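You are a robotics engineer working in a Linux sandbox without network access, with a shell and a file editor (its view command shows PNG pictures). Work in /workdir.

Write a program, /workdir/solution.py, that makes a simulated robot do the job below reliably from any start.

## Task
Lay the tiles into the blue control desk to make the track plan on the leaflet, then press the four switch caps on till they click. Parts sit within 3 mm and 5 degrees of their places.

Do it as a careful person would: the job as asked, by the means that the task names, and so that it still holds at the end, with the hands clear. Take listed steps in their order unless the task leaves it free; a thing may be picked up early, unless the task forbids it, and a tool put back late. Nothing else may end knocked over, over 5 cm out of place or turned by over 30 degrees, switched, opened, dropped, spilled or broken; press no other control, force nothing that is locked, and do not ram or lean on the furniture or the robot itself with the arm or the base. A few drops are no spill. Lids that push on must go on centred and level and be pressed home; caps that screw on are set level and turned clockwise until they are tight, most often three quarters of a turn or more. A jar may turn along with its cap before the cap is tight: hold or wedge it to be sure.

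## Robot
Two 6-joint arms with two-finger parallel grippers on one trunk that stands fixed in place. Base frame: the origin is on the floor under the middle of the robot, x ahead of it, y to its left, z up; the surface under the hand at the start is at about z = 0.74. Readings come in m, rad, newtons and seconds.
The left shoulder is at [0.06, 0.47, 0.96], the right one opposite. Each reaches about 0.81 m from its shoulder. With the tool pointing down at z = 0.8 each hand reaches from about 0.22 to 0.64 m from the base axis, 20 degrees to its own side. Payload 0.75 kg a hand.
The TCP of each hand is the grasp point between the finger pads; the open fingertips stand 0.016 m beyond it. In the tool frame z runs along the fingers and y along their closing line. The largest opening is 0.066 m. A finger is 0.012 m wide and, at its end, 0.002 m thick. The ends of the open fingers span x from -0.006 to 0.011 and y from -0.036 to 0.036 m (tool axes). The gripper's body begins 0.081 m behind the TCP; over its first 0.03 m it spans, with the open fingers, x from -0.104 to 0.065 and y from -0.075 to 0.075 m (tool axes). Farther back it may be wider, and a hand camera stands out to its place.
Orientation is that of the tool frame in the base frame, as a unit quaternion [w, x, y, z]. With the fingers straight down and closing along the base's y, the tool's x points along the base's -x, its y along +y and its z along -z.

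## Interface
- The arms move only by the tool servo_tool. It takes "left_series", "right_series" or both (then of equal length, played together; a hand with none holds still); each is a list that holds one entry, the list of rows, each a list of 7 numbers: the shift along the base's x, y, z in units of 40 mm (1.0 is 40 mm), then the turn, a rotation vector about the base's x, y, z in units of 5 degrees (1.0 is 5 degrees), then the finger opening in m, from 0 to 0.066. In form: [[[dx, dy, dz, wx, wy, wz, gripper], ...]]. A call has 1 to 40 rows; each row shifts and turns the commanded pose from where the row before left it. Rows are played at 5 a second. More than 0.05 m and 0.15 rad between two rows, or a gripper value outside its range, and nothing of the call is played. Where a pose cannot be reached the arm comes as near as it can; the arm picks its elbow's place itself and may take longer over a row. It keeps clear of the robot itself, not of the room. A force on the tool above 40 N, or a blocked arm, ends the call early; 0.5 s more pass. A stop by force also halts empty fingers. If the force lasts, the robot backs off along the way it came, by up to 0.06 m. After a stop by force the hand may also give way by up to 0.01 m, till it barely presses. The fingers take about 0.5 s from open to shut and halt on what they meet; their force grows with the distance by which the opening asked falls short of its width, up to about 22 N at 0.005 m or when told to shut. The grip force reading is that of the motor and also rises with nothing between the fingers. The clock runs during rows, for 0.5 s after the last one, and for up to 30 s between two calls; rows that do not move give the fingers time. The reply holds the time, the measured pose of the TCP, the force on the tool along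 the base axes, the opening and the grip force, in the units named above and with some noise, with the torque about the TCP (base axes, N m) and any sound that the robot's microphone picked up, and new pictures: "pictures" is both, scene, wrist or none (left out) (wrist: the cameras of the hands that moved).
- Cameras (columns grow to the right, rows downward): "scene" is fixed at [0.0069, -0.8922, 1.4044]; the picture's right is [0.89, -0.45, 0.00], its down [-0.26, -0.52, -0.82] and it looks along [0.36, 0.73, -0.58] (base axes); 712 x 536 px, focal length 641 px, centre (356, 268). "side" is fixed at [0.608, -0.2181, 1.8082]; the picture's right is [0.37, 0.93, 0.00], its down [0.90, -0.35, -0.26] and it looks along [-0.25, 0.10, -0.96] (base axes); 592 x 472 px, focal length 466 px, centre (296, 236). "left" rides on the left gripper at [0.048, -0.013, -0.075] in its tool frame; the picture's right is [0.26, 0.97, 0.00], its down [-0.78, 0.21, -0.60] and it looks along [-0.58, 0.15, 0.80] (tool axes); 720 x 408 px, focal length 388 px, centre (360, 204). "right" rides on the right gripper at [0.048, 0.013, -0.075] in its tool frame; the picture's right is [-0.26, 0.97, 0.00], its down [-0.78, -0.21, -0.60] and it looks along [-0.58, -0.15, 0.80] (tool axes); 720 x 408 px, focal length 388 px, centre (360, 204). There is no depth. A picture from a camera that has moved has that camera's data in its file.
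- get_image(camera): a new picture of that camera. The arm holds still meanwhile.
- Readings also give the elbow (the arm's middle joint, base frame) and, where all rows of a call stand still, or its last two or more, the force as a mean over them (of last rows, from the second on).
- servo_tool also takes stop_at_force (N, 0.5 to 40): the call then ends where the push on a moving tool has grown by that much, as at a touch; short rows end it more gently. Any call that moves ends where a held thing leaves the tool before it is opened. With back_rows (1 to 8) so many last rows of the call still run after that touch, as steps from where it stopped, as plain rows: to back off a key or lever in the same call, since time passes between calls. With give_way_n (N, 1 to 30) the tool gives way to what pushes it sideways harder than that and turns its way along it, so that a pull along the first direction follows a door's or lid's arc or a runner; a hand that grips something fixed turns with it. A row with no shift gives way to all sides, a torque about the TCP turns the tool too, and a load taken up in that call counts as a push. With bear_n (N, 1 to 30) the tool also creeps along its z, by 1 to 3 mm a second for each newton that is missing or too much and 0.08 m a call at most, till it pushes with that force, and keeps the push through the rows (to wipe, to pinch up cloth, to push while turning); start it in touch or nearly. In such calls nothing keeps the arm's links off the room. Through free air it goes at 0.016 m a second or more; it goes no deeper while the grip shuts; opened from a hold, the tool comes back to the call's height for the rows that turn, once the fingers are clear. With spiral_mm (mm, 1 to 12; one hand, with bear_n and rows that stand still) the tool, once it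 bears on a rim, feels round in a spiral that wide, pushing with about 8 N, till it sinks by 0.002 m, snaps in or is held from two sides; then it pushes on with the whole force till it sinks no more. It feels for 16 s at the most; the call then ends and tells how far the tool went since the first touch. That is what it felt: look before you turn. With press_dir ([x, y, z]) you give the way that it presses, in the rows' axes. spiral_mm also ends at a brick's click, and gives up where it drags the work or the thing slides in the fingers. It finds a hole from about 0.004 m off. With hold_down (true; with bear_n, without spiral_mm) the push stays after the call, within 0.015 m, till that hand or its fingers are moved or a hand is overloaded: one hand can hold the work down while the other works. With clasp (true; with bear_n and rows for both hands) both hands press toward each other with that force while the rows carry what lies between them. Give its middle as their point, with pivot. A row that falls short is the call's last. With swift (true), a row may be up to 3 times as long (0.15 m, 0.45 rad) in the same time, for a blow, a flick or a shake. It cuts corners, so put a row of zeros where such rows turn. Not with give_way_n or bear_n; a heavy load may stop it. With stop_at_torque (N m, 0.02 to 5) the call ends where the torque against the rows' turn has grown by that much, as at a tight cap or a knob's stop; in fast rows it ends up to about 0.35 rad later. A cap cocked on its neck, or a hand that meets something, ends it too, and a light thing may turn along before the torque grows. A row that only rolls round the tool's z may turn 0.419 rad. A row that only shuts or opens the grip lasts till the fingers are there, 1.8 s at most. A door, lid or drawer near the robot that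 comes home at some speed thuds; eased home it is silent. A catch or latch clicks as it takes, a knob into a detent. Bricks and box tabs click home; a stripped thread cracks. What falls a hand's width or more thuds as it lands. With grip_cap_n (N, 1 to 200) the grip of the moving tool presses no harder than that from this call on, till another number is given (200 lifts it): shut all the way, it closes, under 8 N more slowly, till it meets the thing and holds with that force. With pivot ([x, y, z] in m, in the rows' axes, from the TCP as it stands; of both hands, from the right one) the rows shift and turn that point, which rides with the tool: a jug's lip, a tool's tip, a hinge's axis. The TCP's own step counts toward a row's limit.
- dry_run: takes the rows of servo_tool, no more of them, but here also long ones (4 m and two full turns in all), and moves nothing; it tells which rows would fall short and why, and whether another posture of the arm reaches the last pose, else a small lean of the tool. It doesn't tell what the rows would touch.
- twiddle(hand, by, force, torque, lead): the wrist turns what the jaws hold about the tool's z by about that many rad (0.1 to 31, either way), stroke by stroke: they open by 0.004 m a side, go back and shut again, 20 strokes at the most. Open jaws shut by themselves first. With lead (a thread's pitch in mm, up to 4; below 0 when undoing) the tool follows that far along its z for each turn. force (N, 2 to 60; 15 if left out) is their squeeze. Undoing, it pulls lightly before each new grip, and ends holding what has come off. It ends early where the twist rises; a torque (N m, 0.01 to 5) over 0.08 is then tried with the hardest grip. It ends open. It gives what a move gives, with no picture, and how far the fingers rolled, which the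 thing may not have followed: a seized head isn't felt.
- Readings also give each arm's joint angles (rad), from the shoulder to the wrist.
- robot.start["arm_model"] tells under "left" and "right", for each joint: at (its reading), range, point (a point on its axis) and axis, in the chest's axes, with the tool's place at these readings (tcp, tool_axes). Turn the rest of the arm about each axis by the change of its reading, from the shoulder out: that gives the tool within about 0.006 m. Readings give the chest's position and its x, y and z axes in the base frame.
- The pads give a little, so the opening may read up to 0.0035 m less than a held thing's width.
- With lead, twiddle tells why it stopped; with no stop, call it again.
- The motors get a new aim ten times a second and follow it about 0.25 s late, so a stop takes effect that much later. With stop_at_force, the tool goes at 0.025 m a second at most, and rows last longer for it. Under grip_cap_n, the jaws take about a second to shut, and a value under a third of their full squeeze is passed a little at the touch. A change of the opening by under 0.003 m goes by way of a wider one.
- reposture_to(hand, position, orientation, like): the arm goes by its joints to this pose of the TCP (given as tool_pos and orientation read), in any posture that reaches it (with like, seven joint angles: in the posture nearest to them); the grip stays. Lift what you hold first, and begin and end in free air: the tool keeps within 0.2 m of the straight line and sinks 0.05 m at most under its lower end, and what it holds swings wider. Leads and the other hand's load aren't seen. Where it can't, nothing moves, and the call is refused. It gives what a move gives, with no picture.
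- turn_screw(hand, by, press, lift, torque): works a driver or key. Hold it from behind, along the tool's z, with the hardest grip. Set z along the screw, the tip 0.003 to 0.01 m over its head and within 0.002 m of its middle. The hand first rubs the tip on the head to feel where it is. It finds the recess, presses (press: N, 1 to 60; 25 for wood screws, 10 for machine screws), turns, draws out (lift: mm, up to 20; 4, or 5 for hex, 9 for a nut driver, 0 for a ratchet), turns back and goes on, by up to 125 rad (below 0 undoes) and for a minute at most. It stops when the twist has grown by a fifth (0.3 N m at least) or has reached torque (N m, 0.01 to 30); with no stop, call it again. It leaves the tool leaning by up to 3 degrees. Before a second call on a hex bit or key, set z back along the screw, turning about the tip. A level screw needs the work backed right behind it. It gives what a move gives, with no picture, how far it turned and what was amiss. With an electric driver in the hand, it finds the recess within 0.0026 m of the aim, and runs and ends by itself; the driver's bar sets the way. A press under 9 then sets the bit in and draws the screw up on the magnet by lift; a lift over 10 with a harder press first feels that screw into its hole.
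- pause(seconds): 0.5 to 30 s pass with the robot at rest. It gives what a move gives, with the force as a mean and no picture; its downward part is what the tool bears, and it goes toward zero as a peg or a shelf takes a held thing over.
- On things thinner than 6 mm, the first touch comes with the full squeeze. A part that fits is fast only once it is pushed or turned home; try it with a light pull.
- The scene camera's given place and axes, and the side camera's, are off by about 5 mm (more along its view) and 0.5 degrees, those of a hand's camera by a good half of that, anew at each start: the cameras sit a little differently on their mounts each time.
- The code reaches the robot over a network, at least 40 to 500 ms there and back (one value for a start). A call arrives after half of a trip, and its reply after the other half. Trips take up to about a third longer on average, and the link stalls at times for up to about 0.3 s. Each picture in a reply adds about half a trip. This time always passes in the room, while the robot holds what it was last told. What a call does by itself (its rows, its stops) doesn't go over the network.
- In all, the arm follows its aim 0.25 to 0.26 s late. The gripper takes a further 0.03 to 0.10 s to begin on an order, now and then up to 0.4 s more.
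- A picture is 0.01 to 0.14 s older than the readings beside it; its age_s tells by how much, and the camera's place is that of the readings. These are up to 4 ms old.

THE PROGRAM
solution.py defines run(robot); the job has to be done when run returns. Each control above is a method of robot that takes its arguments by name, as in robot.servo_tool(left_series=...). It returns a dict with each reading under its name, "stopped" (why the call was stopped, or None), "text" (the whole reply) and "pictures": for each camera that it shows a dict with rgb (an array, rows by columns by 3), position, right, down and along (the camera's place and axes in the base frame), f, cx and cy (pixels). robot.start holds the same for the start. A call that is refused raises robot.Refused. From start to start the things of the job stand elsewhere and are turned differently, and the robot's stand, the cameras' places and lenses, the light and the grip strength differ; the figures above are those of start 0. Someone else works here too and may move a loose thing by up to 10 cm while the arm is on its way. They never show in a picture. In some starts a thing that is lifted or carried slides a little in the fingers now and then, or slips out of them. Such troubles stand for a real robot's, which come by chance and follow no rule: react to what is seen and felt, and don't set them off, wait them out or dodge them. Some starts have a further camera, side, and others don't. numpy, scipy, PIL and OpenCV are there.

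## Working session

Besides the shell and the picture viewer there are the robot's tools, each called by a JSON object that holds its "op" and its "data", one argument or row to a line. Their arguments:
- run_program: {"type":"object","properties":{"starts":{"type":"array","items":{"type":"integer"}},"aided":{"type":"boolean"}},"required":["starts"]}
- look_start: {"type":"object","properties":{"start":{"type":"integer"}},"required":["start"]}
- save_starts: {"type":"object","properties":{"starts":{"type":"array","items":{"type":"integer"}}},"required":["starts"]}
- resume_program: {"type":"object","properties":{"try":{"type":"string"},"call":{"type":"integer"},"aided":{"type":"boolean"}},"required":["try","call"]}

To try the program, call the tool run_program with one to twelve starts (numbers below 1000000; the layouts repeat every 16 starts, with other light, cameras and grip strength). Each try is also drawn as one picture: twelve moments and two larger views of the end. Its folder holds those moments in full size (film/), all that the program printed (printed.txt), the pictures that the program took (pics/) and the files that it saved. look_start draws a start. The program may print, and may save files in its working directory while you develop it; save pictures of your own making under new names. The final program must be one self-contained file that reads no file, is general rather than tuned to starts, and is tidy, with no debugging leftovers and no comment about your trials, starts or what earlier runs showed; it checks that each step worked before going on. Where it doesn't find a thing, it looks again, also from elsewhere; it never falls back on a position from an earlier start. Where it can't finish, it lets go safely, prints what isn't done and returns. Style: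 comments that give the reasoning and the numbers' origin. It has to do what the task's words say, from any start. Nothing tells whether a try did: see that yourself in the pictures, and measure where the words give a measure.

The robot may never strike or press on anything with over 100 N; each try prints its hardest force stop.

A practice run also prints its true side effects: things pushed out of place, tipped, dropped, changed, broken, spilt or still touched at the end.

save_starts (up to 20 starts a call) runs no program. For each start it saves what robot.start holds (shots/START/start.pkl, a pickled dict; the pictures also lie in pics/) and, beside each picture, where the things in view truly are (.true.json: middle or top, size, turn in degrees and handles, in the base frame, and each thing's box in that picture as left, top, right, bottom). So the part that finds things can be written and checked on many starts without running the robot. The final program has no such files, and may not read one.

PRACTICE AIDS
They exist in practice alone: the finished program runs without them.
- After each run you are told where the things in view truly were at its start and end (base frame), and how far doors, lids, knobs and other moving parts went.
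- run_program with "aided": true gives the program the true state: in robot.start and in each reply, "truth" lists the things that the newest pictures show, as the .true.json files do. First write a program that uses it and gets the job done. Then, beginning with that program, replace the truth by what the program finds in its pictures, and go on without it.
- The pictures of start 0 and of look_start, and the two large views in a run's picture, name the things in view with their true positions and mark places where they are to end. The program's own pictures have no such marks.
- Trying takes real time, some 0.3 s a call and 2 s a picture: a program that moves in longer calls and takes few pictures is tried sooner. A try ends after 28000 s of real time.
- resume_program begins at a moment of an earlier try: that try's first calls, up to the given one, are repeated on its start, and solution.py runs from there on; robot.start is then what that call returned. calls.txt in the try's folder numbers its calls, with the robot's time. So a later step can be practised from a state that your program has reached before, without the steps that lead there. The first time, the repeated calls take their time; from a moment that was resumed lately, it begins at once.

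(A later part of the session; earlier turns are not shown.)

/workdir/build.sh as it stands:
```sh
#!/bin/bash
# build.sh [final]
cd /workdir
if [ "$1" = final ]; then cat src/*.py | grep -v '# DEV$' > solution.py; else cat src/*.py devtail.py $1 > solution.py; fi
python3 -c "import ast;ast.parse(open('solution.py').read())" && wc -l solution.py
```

```bash
cd /workdir && cat src/50_room.py src/60_arm.py
```

```text
# ---------------------------------------------------------------- what the hands must keep clear of

FAR = 9.0
LEAFLET = (0.42, 0.297)         # an A3 sheet, which covers its easel
EASEL_LEAN = 30 * DEG
# What stands round the desk, in the desk's frame, triangulated from the two fixed cameras.
OTHER_EASEL = level_pose(0.625, 0.154, TABLE_Z - DESK_TOP)
FURNITURE = np.array([[(-FAR, 0.355, -FAR), (FAR, FAR, FAR)],           # the wall
                      [(-FAR, 0.273, 0.254), (-0.008, FAR, FAR)],       # the window and its sill
                      [(-FAR, -0.15, -FAR), (-0.40, 0.06, 0.035)],      # a pile of shirts
                      [(0.505, -0.09, -FAR), (FAR, 0.005, 0.035)]])     # a model turntable
PLATFORM = np.array([(-FAR, -FAR, -FAR), (0.165, FAR, 0.875)])          # under the arms; base frame

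# Balls that enclose the hand, as the other hand's camera shows it: x, y, z in the tool's
# frame and the radius.
BODY_BALLS = np.array([(-94, 11, -113, 17), (-94, -11, -113, 17), (-66, 0, -124, 24),   # the plate on its back
                       (8, 63, -82, 17), (8, -63, -82, 17), (-10, 63, -82, 17), (-10, -63, -82, 17),
                       (-3, 32, -85, 30), (-3, -32, -85, 30),                           # the fingers' rail
                       (53, 13, -79, 14), (53, -13, -79, 14),                           # the camera
                       (0, 0, -150, 38), (0, 0, -200, 38),                              # motor and wrist
                       (0, 42, -48, 25), (0, -42, -48, 25)]) * MM                       # the knuckles
HAND_BALLS = np.vstack([BODY_BALLS, np.array([(2, 35, -10, 13), (2, -35, -10, 13)]) * MM])


def box_distance(points, low, high):
    beyond = np.maximum(np.maximum(low - points, points - high), 0)
    return np.sqrt(np.einsum("...i,...i", beyond, beyond))


def part_distance(part, points):
    half = half_of(part.kind)
    return box_distance(apply(invert(part.pose), points), (-half, -half, -height_of(part.kind)), (half, half, 0))


def easel_distance(foot, width, points):
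    """An easel is a wedge behind its board; its pose lies in the middle of the board's foot."""
    local = apply(invert(foot), points)
    return np.maximum(box_distance(local, (-width / 2, 0, -FAR), (width / 2, FAR, 0.27)),
                      local @ (0, -math.cos(EASEL_LEAN), math.sin(EASEL_LEAN)))


def carried(tools, points):
    """Where points of the tool's frame lie, for one or many poses of the tool."""
    return points @ np.swapaxes(tools[..., :3, :3], -1, -2) + tools[..., None, :3, 3]


class Room:
    """The desk is loose; the furniture is placed by where the desk stood at first."""

    def __init__(self):
        self.desk = self.anchor = None
        # The leaflet stands somewhere behind the desk: till it is seen, it is taken as wider and nearer.
        self.easel, self.easel_width = level_pose(0, 0.11, TABLE_Z - DESK_TOP), 0.7

    def furniture_distance(self, points):
        local = apply(invert(self.anchor), points)
        return np.min([easel_distance(self.easel, self.easel_width, local),
                       easel_distance(OTHER_EASEL, LEAFLET[0], local), box_distance(points, *PLATFORM)]
                      + [box_distance(local, *piece) for piece in FURNITURE], axis=0)

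    def desk_distance(self, points):
        return box_distance(apply(invert(self.desk), points), np.r_[-DESK_HALF, -FAR], np.r_[DESK_HALF, 0])

    def clearance(self, tools):
        return (self.furniture_distance(carried(tools, HAND_BALLS[:, :3])) - HAND_BALLS[:, 3]).min(-1)

    def in_sight(self, eye, points):
        """Which points neither the furniture nor the desk hides from the eye."""
        rays = points + np.linspace(0, 0.8, 12)[:, None, None] ** 2 * (eye - points)
        return (np.minimum(self.furniture_distance(rays) - 5 * MM, self.desk_distance(rays)) > 0).all(0)

    def find_leaflet(self, views):
        """Set the easel where paper borders on wood: first along its foot, then at its sides."""
        outline = polygon_edges(box(-LEAFLET[0] / 2, LEAFLET[0] / 2, 0, LEAFLET[1]), 0, np.zeros(4), step=8 * MM)
        board = from_vector([0, 0, 2 * MM, 90 * DEG - EASEL_LEAN, 0, 0])

        def best(edges, poses):
            scores, inward = 0, np.cross(UP, edges[:, 3:6]) * 2 * MM
            sides = [carried(self.anchor @ poses @ board, edges[:, :3] + way) for way in (inward, -inward)]
            for view in views:
                inside, outside = (view.pixels_of(side) for side in sides)
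                contrast = (sample(view.rgb, inside) - sample(view.rgb, outside)) @ (-0.5, 0, 1)
                scores += (np.clip(contrast, 0, 30) * view.shows(inside) * view.shows(outside)).sum(1)
            return poses[scores.argmax()]

        foot = best(outline[outline[:, 1] == 0], np.array([
            level_pose(0, y * MM, TABLE_Z - DESK_TOP, yaw * DEG)
            for y in np.arange(95, 200, 1.5) for yaw in np.arange(-8, 8, 0.4)]))
        self.easel = best(outline[(outline[:, 1] > 0) & (outline[:, 1] < LEAFLET[1] / 2)],
                          np.array([foot @ level_pose(x * MM, 0, 0) for x in range(-130, 130)]))
        self.easel_width = LEAFLET[0]
        note("leaflet", show(self.easel))  # DEV


# ---------------------------------------------------------------- moving an arm

DOWN = np.diag([-1.0, 1.0, -1.0])
WIDE_OPEN = 0.066
CRUISE_Z = DESK_TOP + 82 * MM       # a carried tile then passes 25 mm over the desk's pins and caps
# Friction holds each joint till its aim is this far off, to either side: found by
# reversing the joints in small steps.
PLAY = np.array([2.5, 16, 7, 3, 4, 2]) / 1000
STIFFNESS = np.array([60, 135, 135, 30, 60, 15])        # N m a radian, from the force readings
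TOUCH = 2.5                         # N; the load as it is felt scatters by 0.7 N


class Halted(Exception):
    """A call ended before its last row."""


def tool_rotation(yaw, tilt):
    """Fingers down, then tilted about their closing line; above 0 the camera looks more steeply."""
    return rot_z(yaw) @ rot_y(tilt) @ DOWN


def at_cruise(tools):
    raised = tools.copy()
    raised[..., 2, 3] = np.maximum(raised[..., 2, 3], CRUISE_Z)
    return raised


class Arm:
    """One arm.  Its poses are true ones, by the calibration; its angles are as the joints read.

    The robot takes steps from its last aim, and the joints trail that aim by a sag, which
    changes slowly with the posture, and by a slack, which changes sides when a joint reverses.
    """

    def __init__(self, robot, hand, calibration, room):
        self.robot, self.hand, self.calibration, self.room = robot, hand, calibration, room
        self.chain = calibration.chains[hand]
        self.sag, self.slack = np.zeros(6), np.zeros(6)
        self.read(robot.start)
        self.aim = self.q
        self.opening = min(self.width, WIDE_OPEN)
        self.clicks = 0

    def read(self, reply):
        self.q = self.chain.angles(reply[self.hand + "_joint angles"])
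        # The tool's pose is told more finely than the joints' angles are.
        rotation = Rotation.from_quat(np.roll(reply[self.hand + "_orientation"], -1)).as_matrix()
        fine = self.chain.inverse(make_pose(rotation, reply[self.hand + "_tool_pos"]))
        if abs(fine - self.q).max() < 0.02:
            self.q = fine
        self.width = reply[self.hand + "_gripper_width"]
        # Force and torque are the motors' torques, referred to the wrist: this undoes that.
        _, pivots, axes = self.chain.links(self.q)
        moments = np.cross(pivots[3] - pivots, reply[self.hand + "_wrist_force"]) + reply[self.hand + "_wrist_torque"]
        # What the motors need to turn their joints forward in free air; the shoulder's grows with its reach.
        friction = np.array([0.15, 0.75 + 0.95 * max(self.q[1], 0), 0.95, 0.09, 0.25, 0.03])
        self.surplus = -(moments * axes).sum(1) - friction

    def set_slack(self, reckoned):
        """The torques tell the slack, but for the first and last joint, whose friction is lost in the noise."""
        felt = np.clip(PLAY + self.surplus / STIFFNESS, -PLAY, PLAY)
        self.slack = np.r_[reckoned[0], felt[1:5], reckoned[5]]

    @property
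    def tool(self):
        return self.calibration.tool(self.hand, self.q)

    def holds(self, kind):
        """The pads give, so the opening reads up to 3.5 mm less than the part's width; askew, it reads more."""
        return 2 * half_of(kind) - 5 * MM < self.width < 2.4 * half_of(kind)

    def angles_for(self, tools):
        return self.chain.inverse(tools) - self.calibration.offsets(self.hand)

    def strain(self, tools):
        """0 for easy poses, more near the limits of the arm or the room, infinite beyond them."""
        q = self.angles_for(tools)
        margins = np.array([
            (q[..., 2] - self.chain.crank - 0.33) / 0.25,       # a straight elbow loses a freedom,
            (q[..., 4] - 0.25) / 0.25,                          # and so does a straight wrist
            (np.minimum(q - self.chain.low, self.chain.high - q).min(-1) - 0.08) / 0.15,
            np.zeros(q.shape[:-1])])
        within = (margins >= 0).all(0)
        margins[3, within] = (self.room.clearance(tools[within]) - 4 * MM) / (22 * MM)
        return np.where(margins < 0, np.inf, 2 * np.maximum(1 - margins, 0) ** 2).sum(0)

    def send(self, steps, **options):
        """Play rows of shifts and turns."""
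        rows = [[*(step[:3] / 0.04).tolist(), *(step[3:] / (5 * DEG)).tolist(), float(self.opening)] for step in steps]
        try:
            reply = self.robot.servo_tool(**{self.hand + "_series": [rows]}, **options)
        except self.robot.Refused as refusal:
            raise self.halted(refusal) from refusal
        self.read(reply)
        self.clicks += ("snap" in reply["text"]) - ("pop" in reply["text"])     # a cap pops as it comes off
        if reply["stopped"] or "out of reach" in reply["text"]:
            raise self.halted(reply["stopped"] or "a pose was out of reach")
        return reply

    def halted(self, reason):
        """Some rows were not played, so the aim is reckoned from where the joints stand."""
        self.set_slack(np.zeros(6))
        self.aim = self.q + self.sag + self.slack
        return Halted(reason)

    def steps_through(self, aims):
        poses = np.array([self.chain.forward(q) for q in aims])
        turns = poses[1:, :3, :3] @ np.swapaxes(poses[:-1, :3, :3], 1, 2)
        return np.c_[np.diff(poses[:, :3, 3], axis=0), Rotation.from_matrix(turns).as_rotvec()]

    def play(self, aims):
        """Play one row for each of these joint aims."""
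        steps = self.steps_through(np.vstack([self.aim, aims]))
        for first in range(0, len(steps), 40):
            self.send(steps[first:first + 40])
        self.aim = aims[-1]
        self.set_slack(self.slack)

    def follow(self, path, pace=1.0):
        """Go through a list of joint angles that ends in free air, easing in and out."""
        slacks = [self.slack]
        for change in np.diff(np.vstack([self.q, path]), axis=0):
            slacks.append(np.where(abs(change) > 0.0004, np.sign(change) * PLAY, slacks[-1]))
        aims = np.vstack([self.aim, path + self.sag + slacks[1:]])
        # A row may be 0.05 m or 0.15 rad long.
        steps = self.steps_through(aims)
        lengths = np.maximum(np.linalg.norm(steps[:, :3], axis=1) / 0.04, np.linalg.norm(steps[:, 3:], axis=1) / 0.12)
        marks = np.r_[0, np.cumsum(lengths + 1e-6)] / pace
        speeds = np.r_[0.5, np.ones(max(0, math.ceil(marks[-1] - 1))), 0.5]
        self.play(np.array([np.interp(np.cumsum(speeds) / speeds.sum() * marks[-1], marks, a) for a in aims.T]).T)
        self.set_slack(slacks[-1])
        self.sag = self.aim - self.q - self.slack

    def line(self, start, goal):
        """Joint angles along the straight way between two poses near each other."""
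        change = to_vector(invert(start) @ goal)
        count = math.ceil(np.linalg.norm(change[:3]) / (15 * MM) + 1e-6)
        return self.angles_for(np.array([start @ from_vector(change * (i + 1) / count) for i in range(count)]))

    def move(self, goal):
        self.follow(self.line(self.tool, goal), pace=0.4)

    def rise(self, height):
        self.move(shifted(self.tool, UP * height))

    def go_directly(self, goal):
        self.follow(np.linspace(self.q, self.angles_for(goal), 30)[1:])

    def swing(self, first, last, pull, lift):
        """A way between two postures that keeps its height, drawn in and raised in its middle."""
        heights = [self.calibration.tool(self.hand, q)[2, 3] for q in (first, last)]
        path = []
        for share in np.linspace(0, 1, math.ceil(abs(last - first).max() / 0.06) + 2)[1:]:
            bump = min(1.0, 1.5 * math.sin(math.pi * share))
            q = first + (last - first) * share + np.array([0, 0, 1, 0, 0, 0]) * pull * bump
            for _ in range(3):
                position = self.calibration.tool(self.hand, q)[:3, 3]
                too_high = position[2] - np.interp(share, (0, 1), heights) - lift * bump
                q[1] += too_high / max(0.15, math.hypot(*(position - self.chain.shoulder)[:2]))
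            path.append(q)

    def travel(self, goal):
        """Up to cruising height, across by the plainest way that clears the furniture, and down."""
        up, down = self.line(self.tool, at_cruise(self.tool)), self.line(at_cruise(goal), goal)
        best_room, best = -math.inf, None
        for lift, pull in itertools.product((0, 0.05, 0.1), (0, 0.2, -0.2, 0.45, -0.45, 0.7)):
            across = self.swing(up[-1], self.angles_for(at_cruise(goal)), pull, lift)
            if pull and across[:, 2].min() < self.chain.crank + 0.33:
                continue
            tools = np.array([self.calibration.tool(self.hand, q) for q in across])
            room = min(20 * MM, self.room.clearance(tools).min())
            if room > best_room + 2 * MM:
                best_room, best = room, across
            if best_room >= 18 * MM:
                break
        note("travel", self.hand, goal[:3, 3] * 1000, "room %.0f" % (best_room * 1000))  # DEV
        self.follow(np.vstack([up, best, down]))
        note("  arrived", show(invert(goal) @ self.tool))  # DEV

    def slope(self, height):
        """The shift to a place that much higher, from which the arm comes down most exactly.

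        On a plumb way down the elbow would all but stand, and stick.  Coming a little from
        outside, it keeps turning like the shoulder.
        """
        way = self.levers(-UP * self.chain.hand) @ (0, 1, 1, 0, 0, 0)
        outward = rot_z(self.q[0])[:, 0]
        return height * (UP + outward * np.clip(way @ outward / way[2], 0, 0.2))

    def levers(self, point):
        """How a point of the tool's frame moves with each joint."""
        return self.chain.jacobian(self.q + self.calibration.offsets(self.hand), point)[:3]

    def nudge(self, point, target):
        """Bring a point of the tool's frame to a target a few mm away, as exactly as the arm can.

        The robot follows small turns only roughly, so this uses a pure shift: the one which,
        once each joint's play is taken up, moves the point as far as is wanted.
        """
        # Part of any miss to the side is chance, and needs no making up for.
        wanted = (target - apply(self.tool, point)) * (0.8, 0.8, 1)
        to_joints = np.linalg.inv(self.chain.jacobian(self.q, np.zeros(3)))[:, :3]
        to_point = self.levers(point)
        shift = wanted.copy()
        for _ in range(300):
            pushed = self.slack + to_joints @ shift
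            slack = np.clip(pushed, -PLAY, PLAY)
            shift += 0.3 * (wanted - to_point @ (pushed - 0.1 * self.slack - 0.9 * slack))
            shift = np.clip(shift, -20 * MM, 20 * MM)
        count = max(2, math.ceil(np.linalg.norm(shift) / (4 * MM)))
        self.send([np.r_[shift / count, 0, 0, 0]] * count)
        self.aim = self.chain.inverse(shifted(self.chain.forward(self.aim), shift))
        self.set_slack(slack)
        note("  nudge", wanted * 1000, "shift", shift * 1000, "left", (target - apply(self.tool, point)) * 1000, "slack", self.slack * 1000, "load %.1f" % self.load(point))  # DEV

    def load(self, point):
        """How hard the tool bears down with this point, as shoulder and elbow feel it."""
        return max(self.surplus[1:3] / np.maximum(-self.levers(point)[2, 1:3], 0.25))

    def height_over(self, point, target):
        return (apply(self.tool, point) - target)[2]

    def lower(self, point, target, plumb, step):
        """Lower a point of the tool's frame to a target; tell how far over it the point halts.

        The way slopes but for its last stretch, which is plumb.  It ends where a touch is
        felt; a step that is blocked adds some 1.2 N for each mm.
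        """
        height = self.height_over(point, target)
        for _ in range(math.ceil(1.5 * height / step) + 3):
            if height < 1.2 * MM or self.load(point) > TOUCH:
                break
            aim = height - height / math.ceil(height / step)
            self.nudge(point, target + UP * min(aim, plumb) + self.slope(max(aim - plumb, 0)))
            height = self.height_over(point, target)
        return height

    def press(self, point, force):
        """Bear down with a point of the tool's frame, with so many newtons.

        Each joint is given its share: a mere downward shift of the aim would also push
        outward, with two thirds of that force.
        """
        levers = -self.levers(point)[2]
        missing = (force - max(self.load(point), 0)) * levers
        missing[1:3] = force * levers[1:3] - self.surplus[1:3]
        self.play(self.aim + np.array([[0.5], [1]]) * missing / STIFFNESS)

    def relax(self):
        """Stay here, but bear on nothing."""
        self.play(np.linspace(self.aim, self.q + self.sag + self.slack, 3)[1:])

    def rub(self, point, radius):
        """Circle twice and come back, with the wrist alone, so that the arm's push stays as it is."""
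        shares = np.linspace(0, 1, 17)[1:, None]
        spiral = radius * (0.6 + 0.4 * shares) * np.c_[np.cos(shares * 4 * math.pi), np.sin(shares * 4 * math.pi)]
        offsets = np.zeros((len(spiral) + 1, 6))
        offsets[:-1, 3:5] = spiral @ np.linalg.inv(self.levers(point)[:2, 3:5]).T
        self.play(self.aim + offsets)

    def set_fingers(self, opening):
        self.opening = opening
        self.send([np.zeros(6)] * 2)

    def look(self):
        reply = self.send([np.zeros(6)], pictures="wrist")
        view = View(reply["pictures"][self.hand], self.hand, self.q, self.width)
        self.place_view(view)
        return view

    def place_view(self, view):
        """Give a view its calibrated pose and leave the fingers out of it."""
        mount = self.calibration.mount(self.hand)
        view.camera = self.calibration.tool(self.hand, view.q) @ mount
        view.uncover()
        for side in (1, -1):
            view.cover(apply(invert(mount), finger_outline(side, view.opening)), 4)
```

```bash
cd /workdir && cat src/70_scene.py
```

```text
# ---------------------------------------------------------------- knowing where things are

class Stuck(Exception):
    """The job cannot go on."""


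GAZE = np.array([-0.46, 0.0, 0.89])     # in the tool's frame: from the camera out between the fingertips
TABLE_GRID = np.array([(x, y, TABLE_Z + TILE_HEIGHT - DESK_TOP)     # in the desk's frame
                       for x in np.arange(-0.5, 0.56, 0.02) for y in np.arange(-0.24, 0.33, 0.02)])


def gazing_at(target, distance, yaw, tilt):
    """The tool's pose whose camera has the target between the fingers, about that far off."""
    rotation = tool_rotation(yaw, tilt)
    return make_pose(rotation, target - rotation @ GAZE * (distance - 0.09))


def shows_well(view, camera, points):
    """At which points a whole tile would show, near and steeply enough, from this camera pose."""
    room = cv2.distanceTransform(view.clear, cv2.DIST_L2, 3)
    seen, rays = apply(invert(camera), points), camera[:3, 3] - points
    distance = np.linalg.norm(rays, axis=1)
    return ((sample(room, view.project(seen)[None])[0] * seen[:, 2] / view.focal > 1.5 * TILE_HALF)
            & (distance < 0.42) & (rays[:, 2] > 0.7 * distance))


def corners_of(kind):
    """Points just outside a part's top."""
    return np.c_[square(half_of(kind) + 2 * MM), np.zeros(4)]


def unhidden(view, edges, pose, parts):
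    """Those edges of a thing at this pose that none of the parts hides."""
    for part in parts:
        edges = edges[~behind(view.camera[:3, 3], apply(pose, edges[:, :3]), part.pose @ level_pose(0, 0, -1.5 * MM),
                              half_of(part.kind) + 2 * MM, height_of(part.kind))]
    return edges


class Scene:
    """The arms, the desk and the parts, as the hand cameras have seen them."""

    def __init__(self, robot):
        self.calibration = Calibration(robot.start, {hand: Chain(robot.start, hand) for hand in HANDS})
        self.room = Room()
        self.arms = [Arm(robot, hand, self.calibration, self.room) for hand in reversed(HANDS)]
        self.active = None
        self.loose = []         # parts with their poses in the base frame
        self.fitted = []        # parts with their poses in the desk's frame
        self.open_views = {}    # for each arm a view with its fingers wide open

    @property
    def desk(self):
        return self.room.desk

    @property
    def clicks(self):
        return sum(arm.clicks for arm in self.arms)

    def undone(self):
        return [goal for goal in GOALS if goal not in self.fitted]

    def lacks(self, kind):
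        """Whether fewer loose parts of this kind are known than are still needed."""
        return sum(part.kind == kind for part in self.loose) < sum(goal.kind == kind for goal in self.undone())

    def all_parts(self):
        return self.loose + [Part(part.kind, self.desk @ part.pose) for part in self.fitted]

    @staticmethod
    def parking(arm):
        """High before the arm's own shoulder and a little outward, beyond the other arm's reach."""
        turn = rot_z(math.copysign(15 * DEG, arm.chain.shoulder[1]))
        return make_pose(turn @ DOWN, arm.chain.shoulder + turn @ (0.26, 0, 0.05))

    def use(self, arm):
        """Only one arm is over the table at a time."""
        if self.active not in (None, arm):
            self.active.travel(self.parking(self.active))
        self.active = arm

    def look_from(self, arm, tool):
        self.use(arm)
        with contextlib.suppress(Halted):
            arm.travel(tool)
        return arm.look()

    def calibrate(self):
        for arm in self.arms:
            arm.opening = WIDE_OPEN
            arm.go_directly(self.parking(arm))
            self.sight_fingers(arm, arm.look())
        self.discover_desk()
        views = []
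        for arm in sorted(self.arms, key=lambda arm: arm is not self.active):
            views += self.calibrate_arm(arm)
            side = -np.sign(arm.chain.shoulder[1])
            tools = self.gazes(arm, apply(self.desk, (side * LEAFLET[0] / 2, 0.17, 0)))
            if len(tools):
                views.append(self.look_from(arm, tools[abs(arm.angles_for(tools)[:, [3, 5]]).sum(1).argmin()]))
        for view in views:
            next(arm for arm in self.arms if arm.hand == view.hand).place_view(view)
        self.room.find_leaflet(views)
        for view in views:
            self.notice(view)

    def gazes(self, arm, target):
        """Poses for looking at a target that are safe for an arm which is some centimetres off."""
        tools = np.array([gazing_at(target, distance, yaw * DEG, tilt * DEG) for distance in (0.24, 0.3, 0.36)
                          for yaw in range(0, 360, 20) for tilt in range(-20, 51, 10)])
        return tools[(arm.strain(tools) < 0.3) & (self.room.clearance(tools) > 0.04) & (tools[:, 2, 3] > CRUISE_Z)]

    def sight_fingers(self, arm, view):
        view.uncover()
        fit = search_fit(view, finger_edges(view.opening), invert(self.calibration.mount(arm.hand)),
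                         spread_of(3, 3, 0.3, 0.3), radii=(20, 10, 4, 2))
        note("fingers", arm.hand, "%.2f" % fit.quality)  # DEV
        if fit.quality > 0.75:
            self.calibration.add(view, fit, of_desk=False)
            self.open_views[arm] = view
        arm.place_view(view)

    def discover_desk(self):
        """Look down on the table from the height at which the hands start, till the desk shows."""
        right, left = self.arms
        for arm, x, y in ((right, 0.35, -0.12), (right, 0.35, -0.3), (right, 0.3, -0.02), (right, 0.3, -0.5),
                          (left, 0.35, 0.05), (left, 0.35, 0.25)):
            if self.active not in (None, arm):
                self.active.go_directly(self.parking(self.active))
            self.active = arm
            arm.go_directly(make_pose(tool_rotation(0, 5 * DEG), (x, y, TABLE_Z + 0.29)))
            view = arm.look()
            fit = self.match_desk(view, find_desk(view, (0.15, 0.75, y - 0.35, y + 0.35), np.arange(0, 180, 4) * DEG))
            note("discover", "%.2f %.2f" % (fit.quality, fit.visible), to_vector(view.camera @ fit.pose))  # DEV
            if fit.quality > 0.85 and fit.visible > 0.5:
                self.calibration.expect_desk(view.camera @ fit.pose)
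                self.calibrate_by(view, fit)
                return
        raise Stuck("the control desk was not found")

    def calibrate_by(self, view, fit):
        self.calibration.add(view, fit, of_desk=True)
        self.room.desk = self.room.anchor = self.calibration.desk

    def fit_desk(self, view, guess, spread, held=None, tries=4):
        """Fit what shows of the desk, and of the prints that lie in it, near this pose."""
        edges = np.vstack([DESK_EDGES] + [moved_edges(part.pose, PRINT_EDGES[part.kind])
                                          for part in self.fitted if is_tile(part.kind)])
        parts = [Part(part.kind, guess @ part.pose) for part in self.fitted] + self.loose + ([held] if held else [])
        return search_fit(view, unhidden(view, edges, guess, parts), invert(view.camera) @ guess, spread, tries=tries)

    def match_desk(self, view, rough, held=None):
        """The pockets also match one place along or half a turn round, so all these are tried."""
        fits = [self.fit_desk(view, rough @ level_pose(x * PITCH, y * PITCH, 0, yaw), spread_of(4, 12, 3, 2), held)
                for x, y in ((0, 0), (1, 0), (-1, 0), (0, 1), (0, -1)) for yaw in (0, math.pi)]
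        return max(fits, key=lambda fit: fit.quality * min(fit.visible, 0.4))

    def seek_desk(self, view, held=None):
        """Fit the desk in a view of all of it, even if it isn't quite where it is expected."""
        fit = self.fit_desk(view, self.desk, spread_of(4, 4, 1, 1), held)
        if fit.quality < 0.8:
            x, y = self.desk[:2, 3]
            yaws = yaw_of(self.desk) + np.arange(-45, 46, 3) * DEG
            other = self.match_desk(view, find_desk(view, (x - 0.25, x + 0.25, y - 0.25, y + 0.25), yaws), held)
            return max(fit, other, key=lambda fit: fit.quality)
        return fit

    def calibrate_arm(self, arm):
        """Look at the desk from five postures that differ as much as they can."""
        tools, views = self.gazes(arm, self.desk[:3, 3]), []
        postures = arm.angles_for(tools) * (3, 2, 2, 1, 1.5, 0.7)
        novelty, sightings = 100 + tools[:, 2, 3], 0
        for _ in range(min(10, len(tools))):
            choice = novelty.argmax()
            novelty = np.minimum(novelty, np.linalg.norm(postures - postures[choice], axis=1))
            view = self.look_from(arm, tools[choice])
            views.append(view)
            if sightings == 0 or arm not in self.open_views:
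                self.sight_fingers(arm, view)
            fit = self.seek_desk(view)
            note("calib", arm.hand, "%.2f %.2f" % (fit.quality, fit.visible), show(invert(self.desk) @ view.camera @ fit.pose))  # DEV
            if fit.quality > 0.8 and abs(yaw_of(invert(self.desk) @ view.camera @ fit.pose)) < 20 * DEG:
                self.calibrate_by(view, fit)
                sightings += 1
            if sightings >= 5 and arm in self.open_views:
                note("values", self.calibration.values * 1000)  # DEV
                return views
        raise Stuck(f"the {arm.hand} hand's camera could not be calibrated")

    def track_desk(self, view, held=None):
        """Take the desk's pose from this very view, which cancels what the calibration misses.

        Tells whether the desk showed about where it had been.
        """
        fit = self.fit_desk(view, self.desk, spread_of(3, 0.7, 0.25, 1), held, tries=12)
        note("  desk", "%.2f" % fit.quality, fit.count, show(invert(self.desk) @ view.camera @ fit.pose), "anchor", show(invert(self.room.anchor) @ view.camera @ fit.pose))  # DEV
        found = fit.quality > 0.65 and fit.count > 40
        if found:
            self.room.desk = view.camera @ fit.pose
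        return found

    def survey_desk(self, arm, goals, held=None):
        """Give views of the whole desk, each from a new side that shows most of these goals.

        held is a part with its pose in the tool's frame.
        """
        tools = self.gazes(arm, self.desk[:3, 3])
        cameras, sample_view = tools @ self.calibration.mount(arm.hand), self.open_views[arm]
        eyes = cameras[:, :3, 3] - self.desk[:3, 3]
        costs = (np.linalg.norm(eyes[:, :2], axis=1) + np.linalg.norm(eyes, axis=1)
                 + 0.03 * abs(arm.angles_for(tools) - arm.q).sum(1))
        for _ in range(min(5, len(tools))):
            if not goals:
                return
            corners = np.vstack([apply(self.desk @ goal.pose, corners_of(goal.kind)) for goal in goals])
            shown = [sample_view.shows(sample_view.project(apply(invert(camera), corners))).mean() for camera in cameras]
            choice = np.argmin(costs - 0.6 * np.array(shown))
            costs[np.linalg.norm(eyes - eyes[choice], axis=1) < 0.05] += 1
            view = self.look_from(arm, tools[choice])
            carried_part = held and Part(held.kind, arm.tool @ held.pose)
            fit = self.seek_desk(view, carried_part)
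            note("  survey", "%.2f" % fit.quality, fit.count, show(invert(self.desk) @ view.camera @ fit.pose))  # DEV
            if fit.quality > 0.7:
                seen = view.camera @ fit.pose
                self.room.desk = level_pose(*seen[:2, 3], self.room.anchor[2, 3], yaw_of(seen))
                self.track_desk(view, carried_part)
                yield view

    def review_desk(self, goals):
        """See anew which of these goals are met.  What counts as fitted is given up after three misses."""
        self.active.opening = WIDE_OPEN
        open_goals, misses = list(goals), []
        for view in self.survey_desk(self.active, open_goals):
            for goal in list(open_goals):
                place = self.desk @ goal.pose
                if not view.shows(view.pixels_of(apply(place, corners_of(goal.kind)))).all():
                    continue
                pose = self.measure(view, goal.kind, place, spread_of(1, 0.15, 0.5, 1))
                if pose is not None and lies_at(goal.kind, pose, place):
                    open_goals.remove(goal)
                    self.loose = [part for part in self.loose if apart(part.pose, pose) > 5 * MM or part.kind != goal.kind]
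                    if goal not in self.fitted and is_tile(goal.kind):
                        self.fitted.append(goal)
                    elif goal not in self.fitted:
                        self.loose.append(Part(goal.kind, pose))        # only a click tells that a cap is home
                    continue
                misses.append(goal)
                note("AMISS", goal.kind, goal in self.fitted)  # DEV
                if misses.count(goal) == 3:
                    self.fitted.remove(goal)
                if goal not in self.fitted:
                    open_goals.remove(goal)

    def measure(self, view, kind, pose, spread):
        """The part's pose if it shows near this one."""
        clear, guess = view.clear.copy(), invert(view.camera) @ pose
        if is_tile(kind):
            self.cover_switches(view, pose)
            others = [part for part in self.all_parts() if np.linalg.norm((part.pose - pose)[:3, 3]) > 12 * MM]
            edges = unhidden(view, tile_outline(kind, invert(guess)[:3, 3]), pose, others)
        else:
            # The disc is crisp where the glossy sides are not, but it tells little of the tilt.
            edges, spread = CAP_EDGES, np.minimum(spread, spread_of(FAR, FAR, 1.5, 0.1))
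        fit = search_fit(view, edges, guess, spread, enough=0.9, tries=30)
        part = (name_tile if is_tile(kind) else name_cap)(view, view.camera @ fit.pose)
        view.clear = clear
        note("  measure", kind, "%.2f %.2f" % (fit.quality, fit.visible), part and part.kind, np.round(LAST[1:], 3).tolist(), show(invert(guess) @ fit.pose))  # DEV
        return part.pose if fit.quality > 0.62 and part and part.kind == kind else None

    def cover_switches(self, view, tile):
        """Leave out of the view the pins and caps that stand higher than this tile's top."""
        posts = [(pin, 3.5 * MM) for pin in PINS] + [(part.pose, CAP_RADIUS) for part in self.fitted
                                                     if not is_tile(part.kind)]
        for pose, radius in posts:
            top = self.desk @ pose
            if top[2, 3] > tile[2, 3]:
                points = [(x, y, z) for x, y in disc(radius) for z in (0, tile[2, 3] - top[2, 3])]
                seen = apply(invert(view.camera) @ top, points)
                view.cover(seen[cv2.convexHull(np.float32(view.project(seen)), returnPoints=False)[:, 0]], 2)

    def notice(self, view):
        """Bring the list of loose parts up to date with what this view shows."""
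        grid = apply(self.desk, TABLE_GRID)
        shown = grid[view.shows(view.pixels_of(grid)) & (np.linalg.norm(grid - view.camera[:3, 3], axis=1) < 0.45)]
        if len(shown) == 0:
            return
        (x0, y0, _), (x1, y1, _) = shown.min(0) - 0.03, shown.max(0) + 0.03
        found = []
        for part in itertools.chain(find_tiles(view, (x0, x1, y0, y1)), find_caps(view, (x0, x1, y0, y1))):
            if (self.room.in_sight(view.camera[:3, 3], part.pose[None, :3, 3])[0]
                    and self.room.desk_distance(part.pose[:3, 3] - UP) > 0
                    and all(apart(part.pose, other.pose) > half_of(other.kind) for other in found)):
                found.append(part)
        self.loose = [part for part in self.loose
                      if not shows_well(view, view.camera, part.pose[None, :3, 3])[0]
                      and all(apart(part.pose, other.pose) > 20 * MM for other in found)] + found
        note("notice", [(p.kind, (p.pose[:2, 3] * 1000).round().tolist()) for p in found], len(self.loose))  # DEV

    def search(self, kinds, near=None, looks=16):
        """Look over the table, always where least has been seen, till parts of these kinds are known."""
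        grid = apply(self.desk, TABLE_GRID)
        grid = grid[np.minimum(self.room.furniture_distance(grid), self.room.desk_distance(grid)) > CAP_RADIUS]
        centre, width = (self.desk, 0.35) if near is None else (near, 0.08)
        interest = 1 / (1 + (np.linalg.norm(grid[:, :2] - centre[:2, 3], axis=1) / width) ** 4)
        viewpoints = []
        for _ in range(looks):
            if not any(map(self.lacks, kinds)):
                return
            viewpoints = viewpoints or self.viewpoints(grid)
            gains = [interest[shown].sum() * (2 if arm is self.active else 1) for arm, _, shown in viewpoints]
            arm, tool, shown = viewpoints.pop(int(np.argmax(gains)))
            arm.opening = WIDE_OPEN
            self.notice(self.look_from(arm, tool))
            interest[shown] *= 0.02

    def find_missing(self, kind, near):
        """A part that is not where it was last seen may have been moved, or have fallen, even into its place."""
        if self.lacks(kind) and (near is None or self.room.desk_distance(near[:3, 3] - UP) < PITCH):
            self.review_desk([goal for goal in self.undone() if goal.kind == kind])
        self.search([kind], near)

    def viewpoints(self, grid):
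        """Easy poses for looking at the table, each with the points of the grid that it shows."""
        random = np.random.default_rng(len(self.calibration.sightings))
        tools = np.array([gazing_at(target, random.uniform(0.26, 0.36), random.uniform(-math.pi, math.pi),
                                    random.uniform(0, 35) * DEG) for target in random.choice(grid, 1000)])
        viewpoints = []
        for arm in self.arms:
            for tool in tools[(arm.strain(tools) < 0.1) & (tools[:, 2, 3] > CRUISE_Z)][:200]:
                camera = tool @ self.calibration.mount(arm.hand)
                shown = np.flatnonzero(shows_well(self.open_views[arm], camera, grid))
                viewpoints.append((arm, tool, shown[self.room.in_sight(camera[:3, 3], grid[shown])]))
        return viewpoints
```

```bash
cd /workdir && cat src/80_plan.py src/90_job.py devtail.py
```

```text
# ---------------------------------------------------------------- planning a grip

TILTS = np.arange(-45, 46, 5) * DEG
DETOUR = 3.0                # the strain that is worth setting a part down and gripping it anew
REACH_GAPS = (8.5 * MM, 4 * MM)     # between finger and part before the grip: as a rule, and in a crowd
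RELEASE_GAP = 4 * MM        # how far each finger opens to let go
GUIDED = 8.5 * MM           # this high over its seat, a tile's foot is in the pocket beyond its chamfer
TIP = np.array([3.8, 0, 16]) * MM   # midway between the fingertips, in the tool's frame
# The end of a finger: the corners of its tip and its outer corners 12, 24 and 40 mm up.
FINGER_END = np.array([(-1, 0, 16), (9, 0, 16), (-1, 2, 16), (9, 2, 16), (-5, 5, 4), (11, 7, 4),
                       (-10, 8, -8), (14, 12, -8), (-17, 16, -24), (17, 19, -24)]) * MM


def grips_of(kind, askew):
    """The tool's poses in the part's frame, and the strain that each counts for.

    A deep grip lets a part slide a little without falling.  A shallow one gets a tile into
    its pocket before the fingers meet its neighbours.  Grips askew are for tight corners.
    """
    # How deep the fingertips reach, how they are swivelled and rolled, and the strain of that.
    styles = [(13 * MM, 0, 0, 0.0), (7.5 * MM, 0, 0, 0.7)] if is_tile(kind) else [(11.5 * MM, 0, 0, 0.0)]
    if askew:
        styles += [(11 * MM, swivel * 11 * DEG, roll * 10 * DEG, 1 + 0.7 * swivel ** 2 + roll ** 2)
                   for swivel in (range(-2, 3) if is_tile(kind) else [0]) for roll in (-1, 0, 1)]
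    grips, strains = [], []
    for (depth, swivel, roll, strain), turn, tilt in itertools.product(styles, range(4 if is_tile(kind) else 1), TILTS):
        rotation = tool_rotation(0, tilt)
        position = -rotation @ (TIP - (0, 0, 0.4 * depth))
        position[2] = -depth - (FINGER_END @ rotation[2]).min()
        skew = level_pose(0, 0, -depth, turn * 90 * DEG + swivel) @ from_vector([0, 0, 0, roll, 0, 0])
        grips.append(skew @ make_pose(rotation, position + UP * depth))
        strains.append(strain + ((tilt - 3 * DEG) / (30 * DEG)) ** 2)
    return np.array(grips), np.array(strains)


class Plan:
    """The best way to take a part toward its goal: by which arm, with what grip and finger gap.

    No arm reaches everything in every turn, so there are also spots on the table where the
    part can be set down and gripped anew, each with the strain of the way on from there.
    """

    def __init__(self, scene, part, goal, random):
        self.scene, self.part, self.goal = scene, part, goal
        self.others = [other for other in scene.all_parts() if other is not part]
        self.spots = self.free_spots()
        self.choose(*grips_of(part.kind, askew=False), random)
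        if self.total > 3 * DETOUR:
            self.choose(*grips_of(part.kind, askew=True), random)

    def choose(self, grips, awkward, random):
        scene, part = self.scene, self.part
        tools = like_poses(part.kind, part.pose)[:, None] @ grips
        tight = np.array([8 * np.maximum(1 - self.finger_room(tools, gap) / (3 * MM), 0) + 1.5 * rank
                          for rank, gap in enumerate(REACH_GAPS)])
        # The hand comes straight down, so its fingers should be about level with each other.
        unlevel = (tools[..., 2, 1] / math.sin(20 * DEG)) ** 4
        taking = np.array([self.strain(arm, tools) + tight.min(0) + unlevel + awkward + 0.1 * (arm is not scene.active)
                           for arm in scene.arms])
        placing = np.array([self.goal_strain(arm, grips).min(0) + 0.5 * awkward for arm in scene.arms])[:, None]
        resting = np.array([self.strain(arm, self.spots[:, None] @ grips) for arm in scene.arms])
        self.onward = DETOUR + (resting + awkward + placing).min((0, 2))
        total = taking + np.minimum(placing, (resting + self.onward[:, None]).min(1, keepdims=True))
        arm, like, grip = np.unravel_index((total + random(total.shape)).argmin(), total.shape)
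        self.total, self.arm = total[arm, like, grip], scene.arms[arm]
        self.grip, self.gap = invert(part.pose) @ tools[like, grip], REACH_GAPS[tight[:, like, grip].argmin()]
        note("plan", part.kind, self.arm.hand, "like", like, "grip", grip // len(TILTS), "tilt %.0f" % (TILTS[grip % len(TILTS)] / DEG), "total %.2f direct %.2f" % (self.total, (taking + placing).min()), "gap", self.gap)  # DEV

    def strain(self, arm, tools):
        """The arm's strain in these poses and above them; infinite where the hand's body has no room."""
        strain = arm.strain(tools)
        easy = np.isfinite(strain)
        room = (self.distance(carried(tools[easy], BODY_BALLS[:, :3])) - BODY_BALLS[:, 3]).min(-1)
        strain[easy] = (np.maximum(strain[easy], arm.strain(at_cruise(tools[easy])))
                        + np.where(room < 0, np.inf, 2 * np.maximum(1 - room / (8 * MM), 0)))
        return strain

    def distance(self, points):
        """From the table, the desk with its pins, and the other parts."""
        local = apply(invert(self.scene.desk), points)
        return np.min([points[..., 2] - TABLE_Z, self.scene.room.desk_distance(points)]
                      + [box_distance(local - pin[:3, 3], (-5 * MM, -5 * MM, -FAR), (5 * MM, 5 * MM, 0)) for pin in PINS]
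                      + [part_distance(part, points) for part in self.others], axis=0)

    def finger_room(self, tools, gap):
        one = FINGER_END + (0, half_of(self.part.kind) + gap, 0)
        return self.distance(carried(tools, np.vstack([one, one * (1, -1, 1)]))).min(-1)

    def shortfall(self, tools):
        """How far over each of these poses the fingers first have room to open."""
        heights = np.arange(0, 15, 0.75) * MM
        raised = np.repeat(tools[:, None], len(heights), axis=1)
        raised[..., 2, 3] += heights
        return heights[np.minimum(self.finger_room(raised, RELEASE_GAP), 0.1 * MM).argmax(1)]

    def goal_strain(self, arm, grips):
        """For each of the goal's like poses and each grip."""
        tools = like_poses(self.goal.kind, self.scene.desk @ self.goal.pose)[:, None] @ grips
        strain = self.strain(arm, tools)
        easy = np.isfinite(strain)
        short = self.shortfall(tools[easy])
        strain[easy] += (0.04 * short + np.maximum(short - GUIDED, 0)) / MM
        return strain

    def free_spots(self):
        """Poses on the bare table, away from its edge, where both arms reach best."""
        room, kind = self.scene.room, self.part.kind
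        grid = apply(room.anchor, TABLE_GRID[TABLE_GRID[:, 1] > -0.19])
        grid[:, 2] = TABLE_Z + height_of(kind)
        free = np.min([room.desk_distance(grid), room.furniture_distance(grid) - 0.04]
                      + [part_distance(part, grid) for part in self.others], axis=0)
        stretch = np.max([np.linalg.norm((grid - arm.chain.shoulder)[:, :2], axis=1) for arm in self.scene.arms], axis=0)
        stretch[free < 1.4 * half_of(kind) + 14 * MM] = np.inf
        spots = []
        for _ in range(6):
            spot = grid[stretch.argmin()]
            stretch[np.linalg.norm(grid - spot, axis=1) < 0.035] = np.inf
            spots += [level_pose(*spot, turn * DEG) for turn in range(0, 360, 15)]
        return np.array(spots)


# ---------------------------------------------------------------- doing the job

def bottom_of(kind):
    return -UP * height_of(kind)


class Job:
    def __init__(self, robot):
        self.scene = Scene(robot)
        self.random = np.random.default_rng(0)

    @staticmethod
    def hover(arm, tool):
        """A pose over this one from which the camera has what lay between the fingers in full view."""
        ways = [tool[:3, :3] @ (GAZE * share + UP * (1 - share)) for share in (0.8, 0.5, 0.25, 0)] + [UP]
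        tools = np.array([shifted(tool, way / way[2] * 44 * MM) for way in ways if abs(way[2]) > 0.6])
        return tools[np.minimum(arm.strain(tools), 99).round().argmin()]

    def approach(self, plan):
        """Look at the part from close by; tell whether it lies where the plan has it."""
        scene, arm, part = self.scene, plan.arm, plan.part
        arm.opening = WIDE_OPEN
        view = scene.look_from(arm, self.hover(arm, part.pose @ plan.grip))
        tilt = 0.5 + min(tilt_of(part.pose) / DEG, 10) / 2
        pose = scene.measure(view, part.kind, part.pose, spread_of(5, 3, tilt, 3))
        if pose is None:
            scene.loose.remove(part)
            scene.notice(view)
            return False
        expected, part.pose = part.pose, pose
        return lies_at(part.kind, pose, expected, 10 * MM, 7 * DEG)

    def measure_held(self, arm, view, kind, held):
        """The part's pose in the tool's frame: it may have slid down, or less often turned."""
        for spread in (spread_of(1.5, 4, 1.5, 1), spread_of(4, 4, 10, 12)):
            pose = self.scene.measure(view, kind, arm.tool @ held, spread)
            if pose is not None:
                return invert(arm.tool) @ pose
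        return None

    def pick(self, plan):
        """Grip the part; give its pose in the tool's frame, or None if it isn't held."""
        arm, part = plan.arm, plan.part
        tool, opening = part.pose @ plan.grip, 2 * (half_of(part.kind) + plan.gap)
        arm.opening = opening
        arm.move(shifted(tool, UP * 5 * MM + arm.slope(18 * MM)))
        if arm.lower(TIP, apply(tool, TIP), plumb=5 * MM, step=7 * MM) < 2.5 * MM:
            arm.set_fingers(0)
            note("  width %.1f" % (arm.width * 1000), show(invert(tool) @ arm.tool))  # DEV
            if arm.holds(part.kind):
                held = self.measure_held(arm, arm.look(), part.kind, invert(plan.grip))
                if held is not None:
                    self.scene.loose.remove(part)
                    return held
            arm.set_fingers(opening)
        arm.rise(30 * MM)
        return None

    def carry(self, plan, held):
        """Take the held part to its goal or to a spot on the way there; give where it was put."""
        scene, arm, goal, kind = self.scene, plan.arm, plan.goal, plan.part.kind
        likes = like_poses(kind, goal.pose)
        pinned = any(apart(pin, goal.pose) < MM for pin in PINS)
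        # How high over its seat the part is when its underside meets the pin or the pocket's mouth.
        mouth = PIN_HEIGHT * pinned + height_of(kind) - goal.pose[2, 3]
        for attempt in itertools.count():
            grip = invert(held)
            strains = np.r_[np.minimum(plan.goal_strain(arm, grip[None])[:, 0], 200) + 300 * (attempt >= 5),
                            np.minimum(plan.strain(arm, plan.spots @ grip), 100) + np.minimum(plan.onward, 50)]
            choice = strains.argmin()
            home = choice < len(likes)
            note("carry", kind, "choice", choice, len(likes), "%.2f" % strains[choice])  # DEV
            place = scene.desk @ likes[choice] if home else plan.spots[choice - len(likes)]
            plumb = mouth if home else 0.0
            above = shifted(place @ grip, UP * plumb)
            if apart(arm.tool, above) > 15 * MM or turn_between(arm.tool, above) > 15 * DEG:
                arm.travel(at_cruise(shifted(above, UP * 40 * MM)))
            arm.move(shifted(above, arm.slope(28 * MM)))
            view = arm.look()
            if not arm.holds(kind):
                raise Halted(f"the {kind} has slipped out")
            measured = self.measure_held(arm, view, kind, held)
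            if measured is not None:
                before, held = held, measured
                if attempt < 8 and not lies_at(kind, held, before, 4 * MM, 5 * DEG):
                    continue
            if home:
                if not scene.track_desk(view, Part(kind, arm.tool @ held)):
                    next(scene.survey_desk(arm, [goal], Part(kind, held)), None)
                    continue
                place = scene.desk @ likes[choice]
            arm.move(shifted(place @ invert(held), UP * plumb + arm.slope(15 * MM)))
            if not home:
                arm.lower(apply(held, bottom_of(kind)), apply(place, bottom_of(kind)) - UP * 6 * MM, plumb=0, step=4 * MM)
                return arm.tool @ held
            if self.insert(plan, held, place, mouth):
                return place
            arm.rise((place @ invert(held))[2, 3] + mouth + 35 * MM - arm.tool[2, 3])

    @staticmethod
    def insert(plan, held, place, mouth):
        """Lower the held part till pocket or pin guide it well; tell whether it went that deep."""
        arm, kind = plan.arm, plan.part.kind
        # The fingers need room to open.  A cap is let go before it meets its catch.
        short = max(plan.shortfall((place @ invert(held))[None])[0], 1 * MM if is_tile(kind) else 2.5 * MM)
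        point, target = apply(held, bottom_of(kind)), apply(place, bottom_of(kind)) + UP * short
        height = arm.lower(point, target, plumb=mouth - short, step=4.5 * MM)
        note("  lowered: short %.1f left %.1f" % (short * 1000, height * 1000), show(invert(place) @ arm.tool @ held))  # DEV
        # Halted on a rim, the part is pressed lightly and rubbed round till it drops in.
        for radius in np.array([1.5, 2.5, 2.5, 4]) * MM:
            if height < 2 * MM:
                break
            arm.press(point, 3)
            arm.rub(point, radius)
            note("  RUB %.1f" % (radius * 1000), show(invert(place) @ arm.tool @ held))  # DEV
            height = arm.lower(point, np.r_[apply(arm.tool, point)[:2], target[2]], plumb=FAR, step=4.5 * MM)
            note("  lowered: left %.1f" % (height * 1000), show(invert(place) @ arm.tool @ held))  # DEV
        return height < 2 * MM and np.linalg.norm((apply(arm.tool, point) - target)[:2]) < 5 * MM

    def press_on(self, plan):
        """Press on a part's top with the shut fingertips: a tile lightly, a cap till it clicks."""
        arm, top = plan.arm, plan.part.pose[:3, 3]
        clicks, rotation = arm.clicks, arm.tool[:3, :3]
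        tip = TIP - (np.clip(rotation[2, 0] * 20, -3, 3) * MM, 0, 0)        # toward its lower corner
        arm.opening = 0
        for height in (28 * MM, 16 * MM):
            arm.move(make_pose(rotation, top - rotation @ tip + arm.slope(height)))
        touched = arm.lower(tip, top - UP * 7 * MM, plumb=8 * MM, step=4 * MM) > 1.5 * MM
        # A cap clicks at about 10 N, but only if it is pressed in its middle.
        for force in (6,) if is_tile(plan.part.kind) else (7, 11, 15, 19, 23):
            off = apply(arm.tool, tip) - top
            note("  PRESS", force, off * 1000, "load %.1f" % arm.load(tip))  # DEV
            if arm.clicks > clicks or not touched or math.hypot(*off[:2]) > 3.5 * MM or off[2] < -7 * MM:
                break
            arm.press(tip, force)
        arm.relax()

    def check(self, arm, goal, place, clicked):
        """Step back and see where the part has come to lie."""
        scene, kind = self.scene, goal.kind
        hover = self.hover(arm, arm.tool)
        arm.rise(28 * MM)
        arm.opening = WIDE_OPEN
        arm.move(hover)
        view = arm.look()
        seat = scene.desk @ goal.pose
        if apart(place, seat) < PITCH / 2:
            if not scene.track_desk(view, Part(kind, place)):
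                view = next(scene.survey_desk(arm, [goal]), view)
            seat = scene.desk @ goal.pose
            place = make_pose(place[:3, :3], seat[:3, 3])
        for height, spread in ((0, spread_of(2, 3, 3, 2)), (5 * MM, spread_of(3, 5, 8, 5))):
            pose = scene.measure(view, kind, shifted(place, UP * height), spread)
            if pose is not None:
                if lies_at(kind, pose, seat) and (is_tile(kind) or clicked):
                    scene.fitted.append(goal)
                else:
                    scene.loose.append(Part(kind, pose))
                return

    def withdraw(self, arm):
        """Set down whatever the hand still holds, open it and raise it."""
        if arm.opening == 0 and arm.width > 5 * MM:
            arm.lower(TIP, np.r_[apply(arm.tool, TIP)[:2], TABLE_Z], plumb=FAR, step=5 * MM)
        arm.relax()
        arm.set_fingers(min(arm.width + 2 * RELEASE_GAP, WIDE_OPEN))
        arm.rise(35 * MM)

    def plan_for(self, goal, near, attempt):
        """Find a part for this goal and a way to take it; None if there is none, or no need."""
        scene = self.scene
        scene.find_missing(goal.kind, near)
        parts = [part for part in scene.loose if part.kind == goal.kind]
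        parts = [part for part in parts if scene.room.desk_distance(part.pose[:3, 3] - UP) < TILE_HALF] or parts
        blocked = any(apart(part.pose, scene.desk @ goal.pose) < half_of(part.kind) + half_of(goal.kind) - 3 * MM
                      for part in scene.loose if part not in parts)
        if goal in scene.fitted or blocked:
            return None
        # What has failed more than once is tried in another way.
        plans = [Plan(scene, part, goal, lambda shape: self.random.uniform(0, max(attempt - 3, 0), shape))
                 for part in parts]
        return min((plan for plan in plans if plan.total < math.inf), key=lambda plan: plan.total, default=None)

    def fit(self, goal):
        """Bring one part to its goal, in as many goes as that takes."""
        scene, kind, last_seen, presses = self.scene, goal.kind, None, 0
        clicks = scene.clicks
        for attempt in range(12):
            if goal in scene.fitted:
                return
            note("== step", kind, attempt)  # DEV
            plan = self.plan_for(goal, last_seen, attempt)
            if plan is None:
                return
            arm, part, last_seen = plan.arm, plan.part, plan.part.pose
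            try:
                if not self.approach(plan):
                    continue
                seat = scene.desk @ goal.pose
                if presses < 2 and apart(part.pose, seat) < 4 * MM and lies_at(kind, part.pose, seat, 12 * MM, 12 * DEG):
                    presses += 1
                    self.press_on(plan)
                    scene.loose.remove(part)
                else:
                    held = self.pick(plan)
                    if held is None:
                        continue
                    last_seen, presses = self.carry(plan, held), 0
                    arm.relax()
                    arm.set_fingers(min(max(arm.width, 2 * half_of(kind)) + 2 * RELEASE_GAP, WIDE_OPEN))
                self.check(arm, goal, last_seen, scene.clicks > clicks)
            except Halted:
                note("HALTED", arm.width, arm.tool[:3, 3] * 1000)  # DEV
                last_seen = arm.tool
                with contextlib.suppress(Halted):
                    self.withdraw(arm)

    def complete(self, goals):
        """Fit these goals and look them all over; a part that was in a tight spot may be free by then."""
        for _ in range(3):
            for goal in goals:
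                self.fit(goal)
            self.scene.review_desk(goals)
            if all(goal in self.scene.fitted for goal in goals):
                return
        raise Stuck("a part could not be found, reached or fitted")

    def do(self):
        self.scene.calibrate()
        self.scene.search([goal.kind for goal in GOALS])
        self.complete(TILE_GOALS)
        self.complete(GOALS)


def run(robot):
    job = Job(robot)
    try:
        job.do()
        print("The tiles are laid and the four caps have clicked on.")
    except (Stuck, Halted) as trouble:
        print(f"Stopped: {trouble}.  Not done: {', '.join(goal.kind for goal in job.scene.undone())}.")
        with contextlib.suppress(Halted):
            job.withdraw(job.scene.active or job.scene.arms[0])
    with contextlib.suppress(Halted):
        job.scene.use(None)


# ---- development only
import pickle as _pickle, time as _time
np.set_printoptions(precision=1, suppress=True, linewidth=220)
_STATE = {"n": 0, "pic": 0, "t": 0.0, "file": "dbg.txt"}
def note(*a):
    with open(_STATE["file"], "a") as f: print("c%d p%d %.0fs" % (_STATE["n"], _STATE["pic"], _STATE["t"]), *a, file=f)
def show(pose):
    v = to_vector(pose); return "%s %s" % (v[:3] * 1000, v[3:] / DEG)
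class Recorder:
    def __init__(s, robot):
        s.robot = robot; s.start = robot.start; s.Refused = robot.Refused
        s.live = type(robot).__name__ != "Replay"
        s.log("start", {}, robot.start)
    def log(s, name, kw, r):
        if not s.live: return
        r = dict(r); r["pictures"] = {c: {k: v for k, v in p.items() if k != "rgb"} for c, p in (r.get("pictures") or {}).items()}
        with open("log.pkl", "ab") as f: _pickle.dump((name, kw, r, _STATE["pic"]), f)
    def __getattr__(s, name):
        def call(**kw):
            r = getattr(s.robot, name)(**kw)
            _STATE["n"] += 1; _STATE["pic"] += bool(r.get("pictures")); _STATE["t"] = r.get("time_s", _STATE["t"])
            s.log(name, kw, r)
            extra = [l for l in r["text"].split("\n") if not l.startswith(("left_", "right_", "chest", "time", "stops so far", "stopped in")) and "allow a turn" not in l]
            if r["stopped"] or (extra and name != "get_image"): note("  !!", r["stopped"], extra)
            return r
        return call

main = run
def run(robot):
    import traceback
    t0 = _time.time(); c0 = _time.process_time()
    try: main(Recorder(robot))
    except Exception: print(traceback.format_exc()[-1500:])
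    note("real %.0f s, cpu %.0f s" % (_time.time() - t0, _time.process_time() - c0))
```

```bash
cd /workdir && ./build.sh && ls runs | tail -20
```

```text
1815 solution.py
010_start2
010_start4
010_start6
011_start1
011_start2
011_start4
011_start6
012_start0
012_start1
012_start10
012_start11
012_start12
012_start13
012_start2
012_start3
012_start4
012_start5
012_start6
012_start9
013_start0
```

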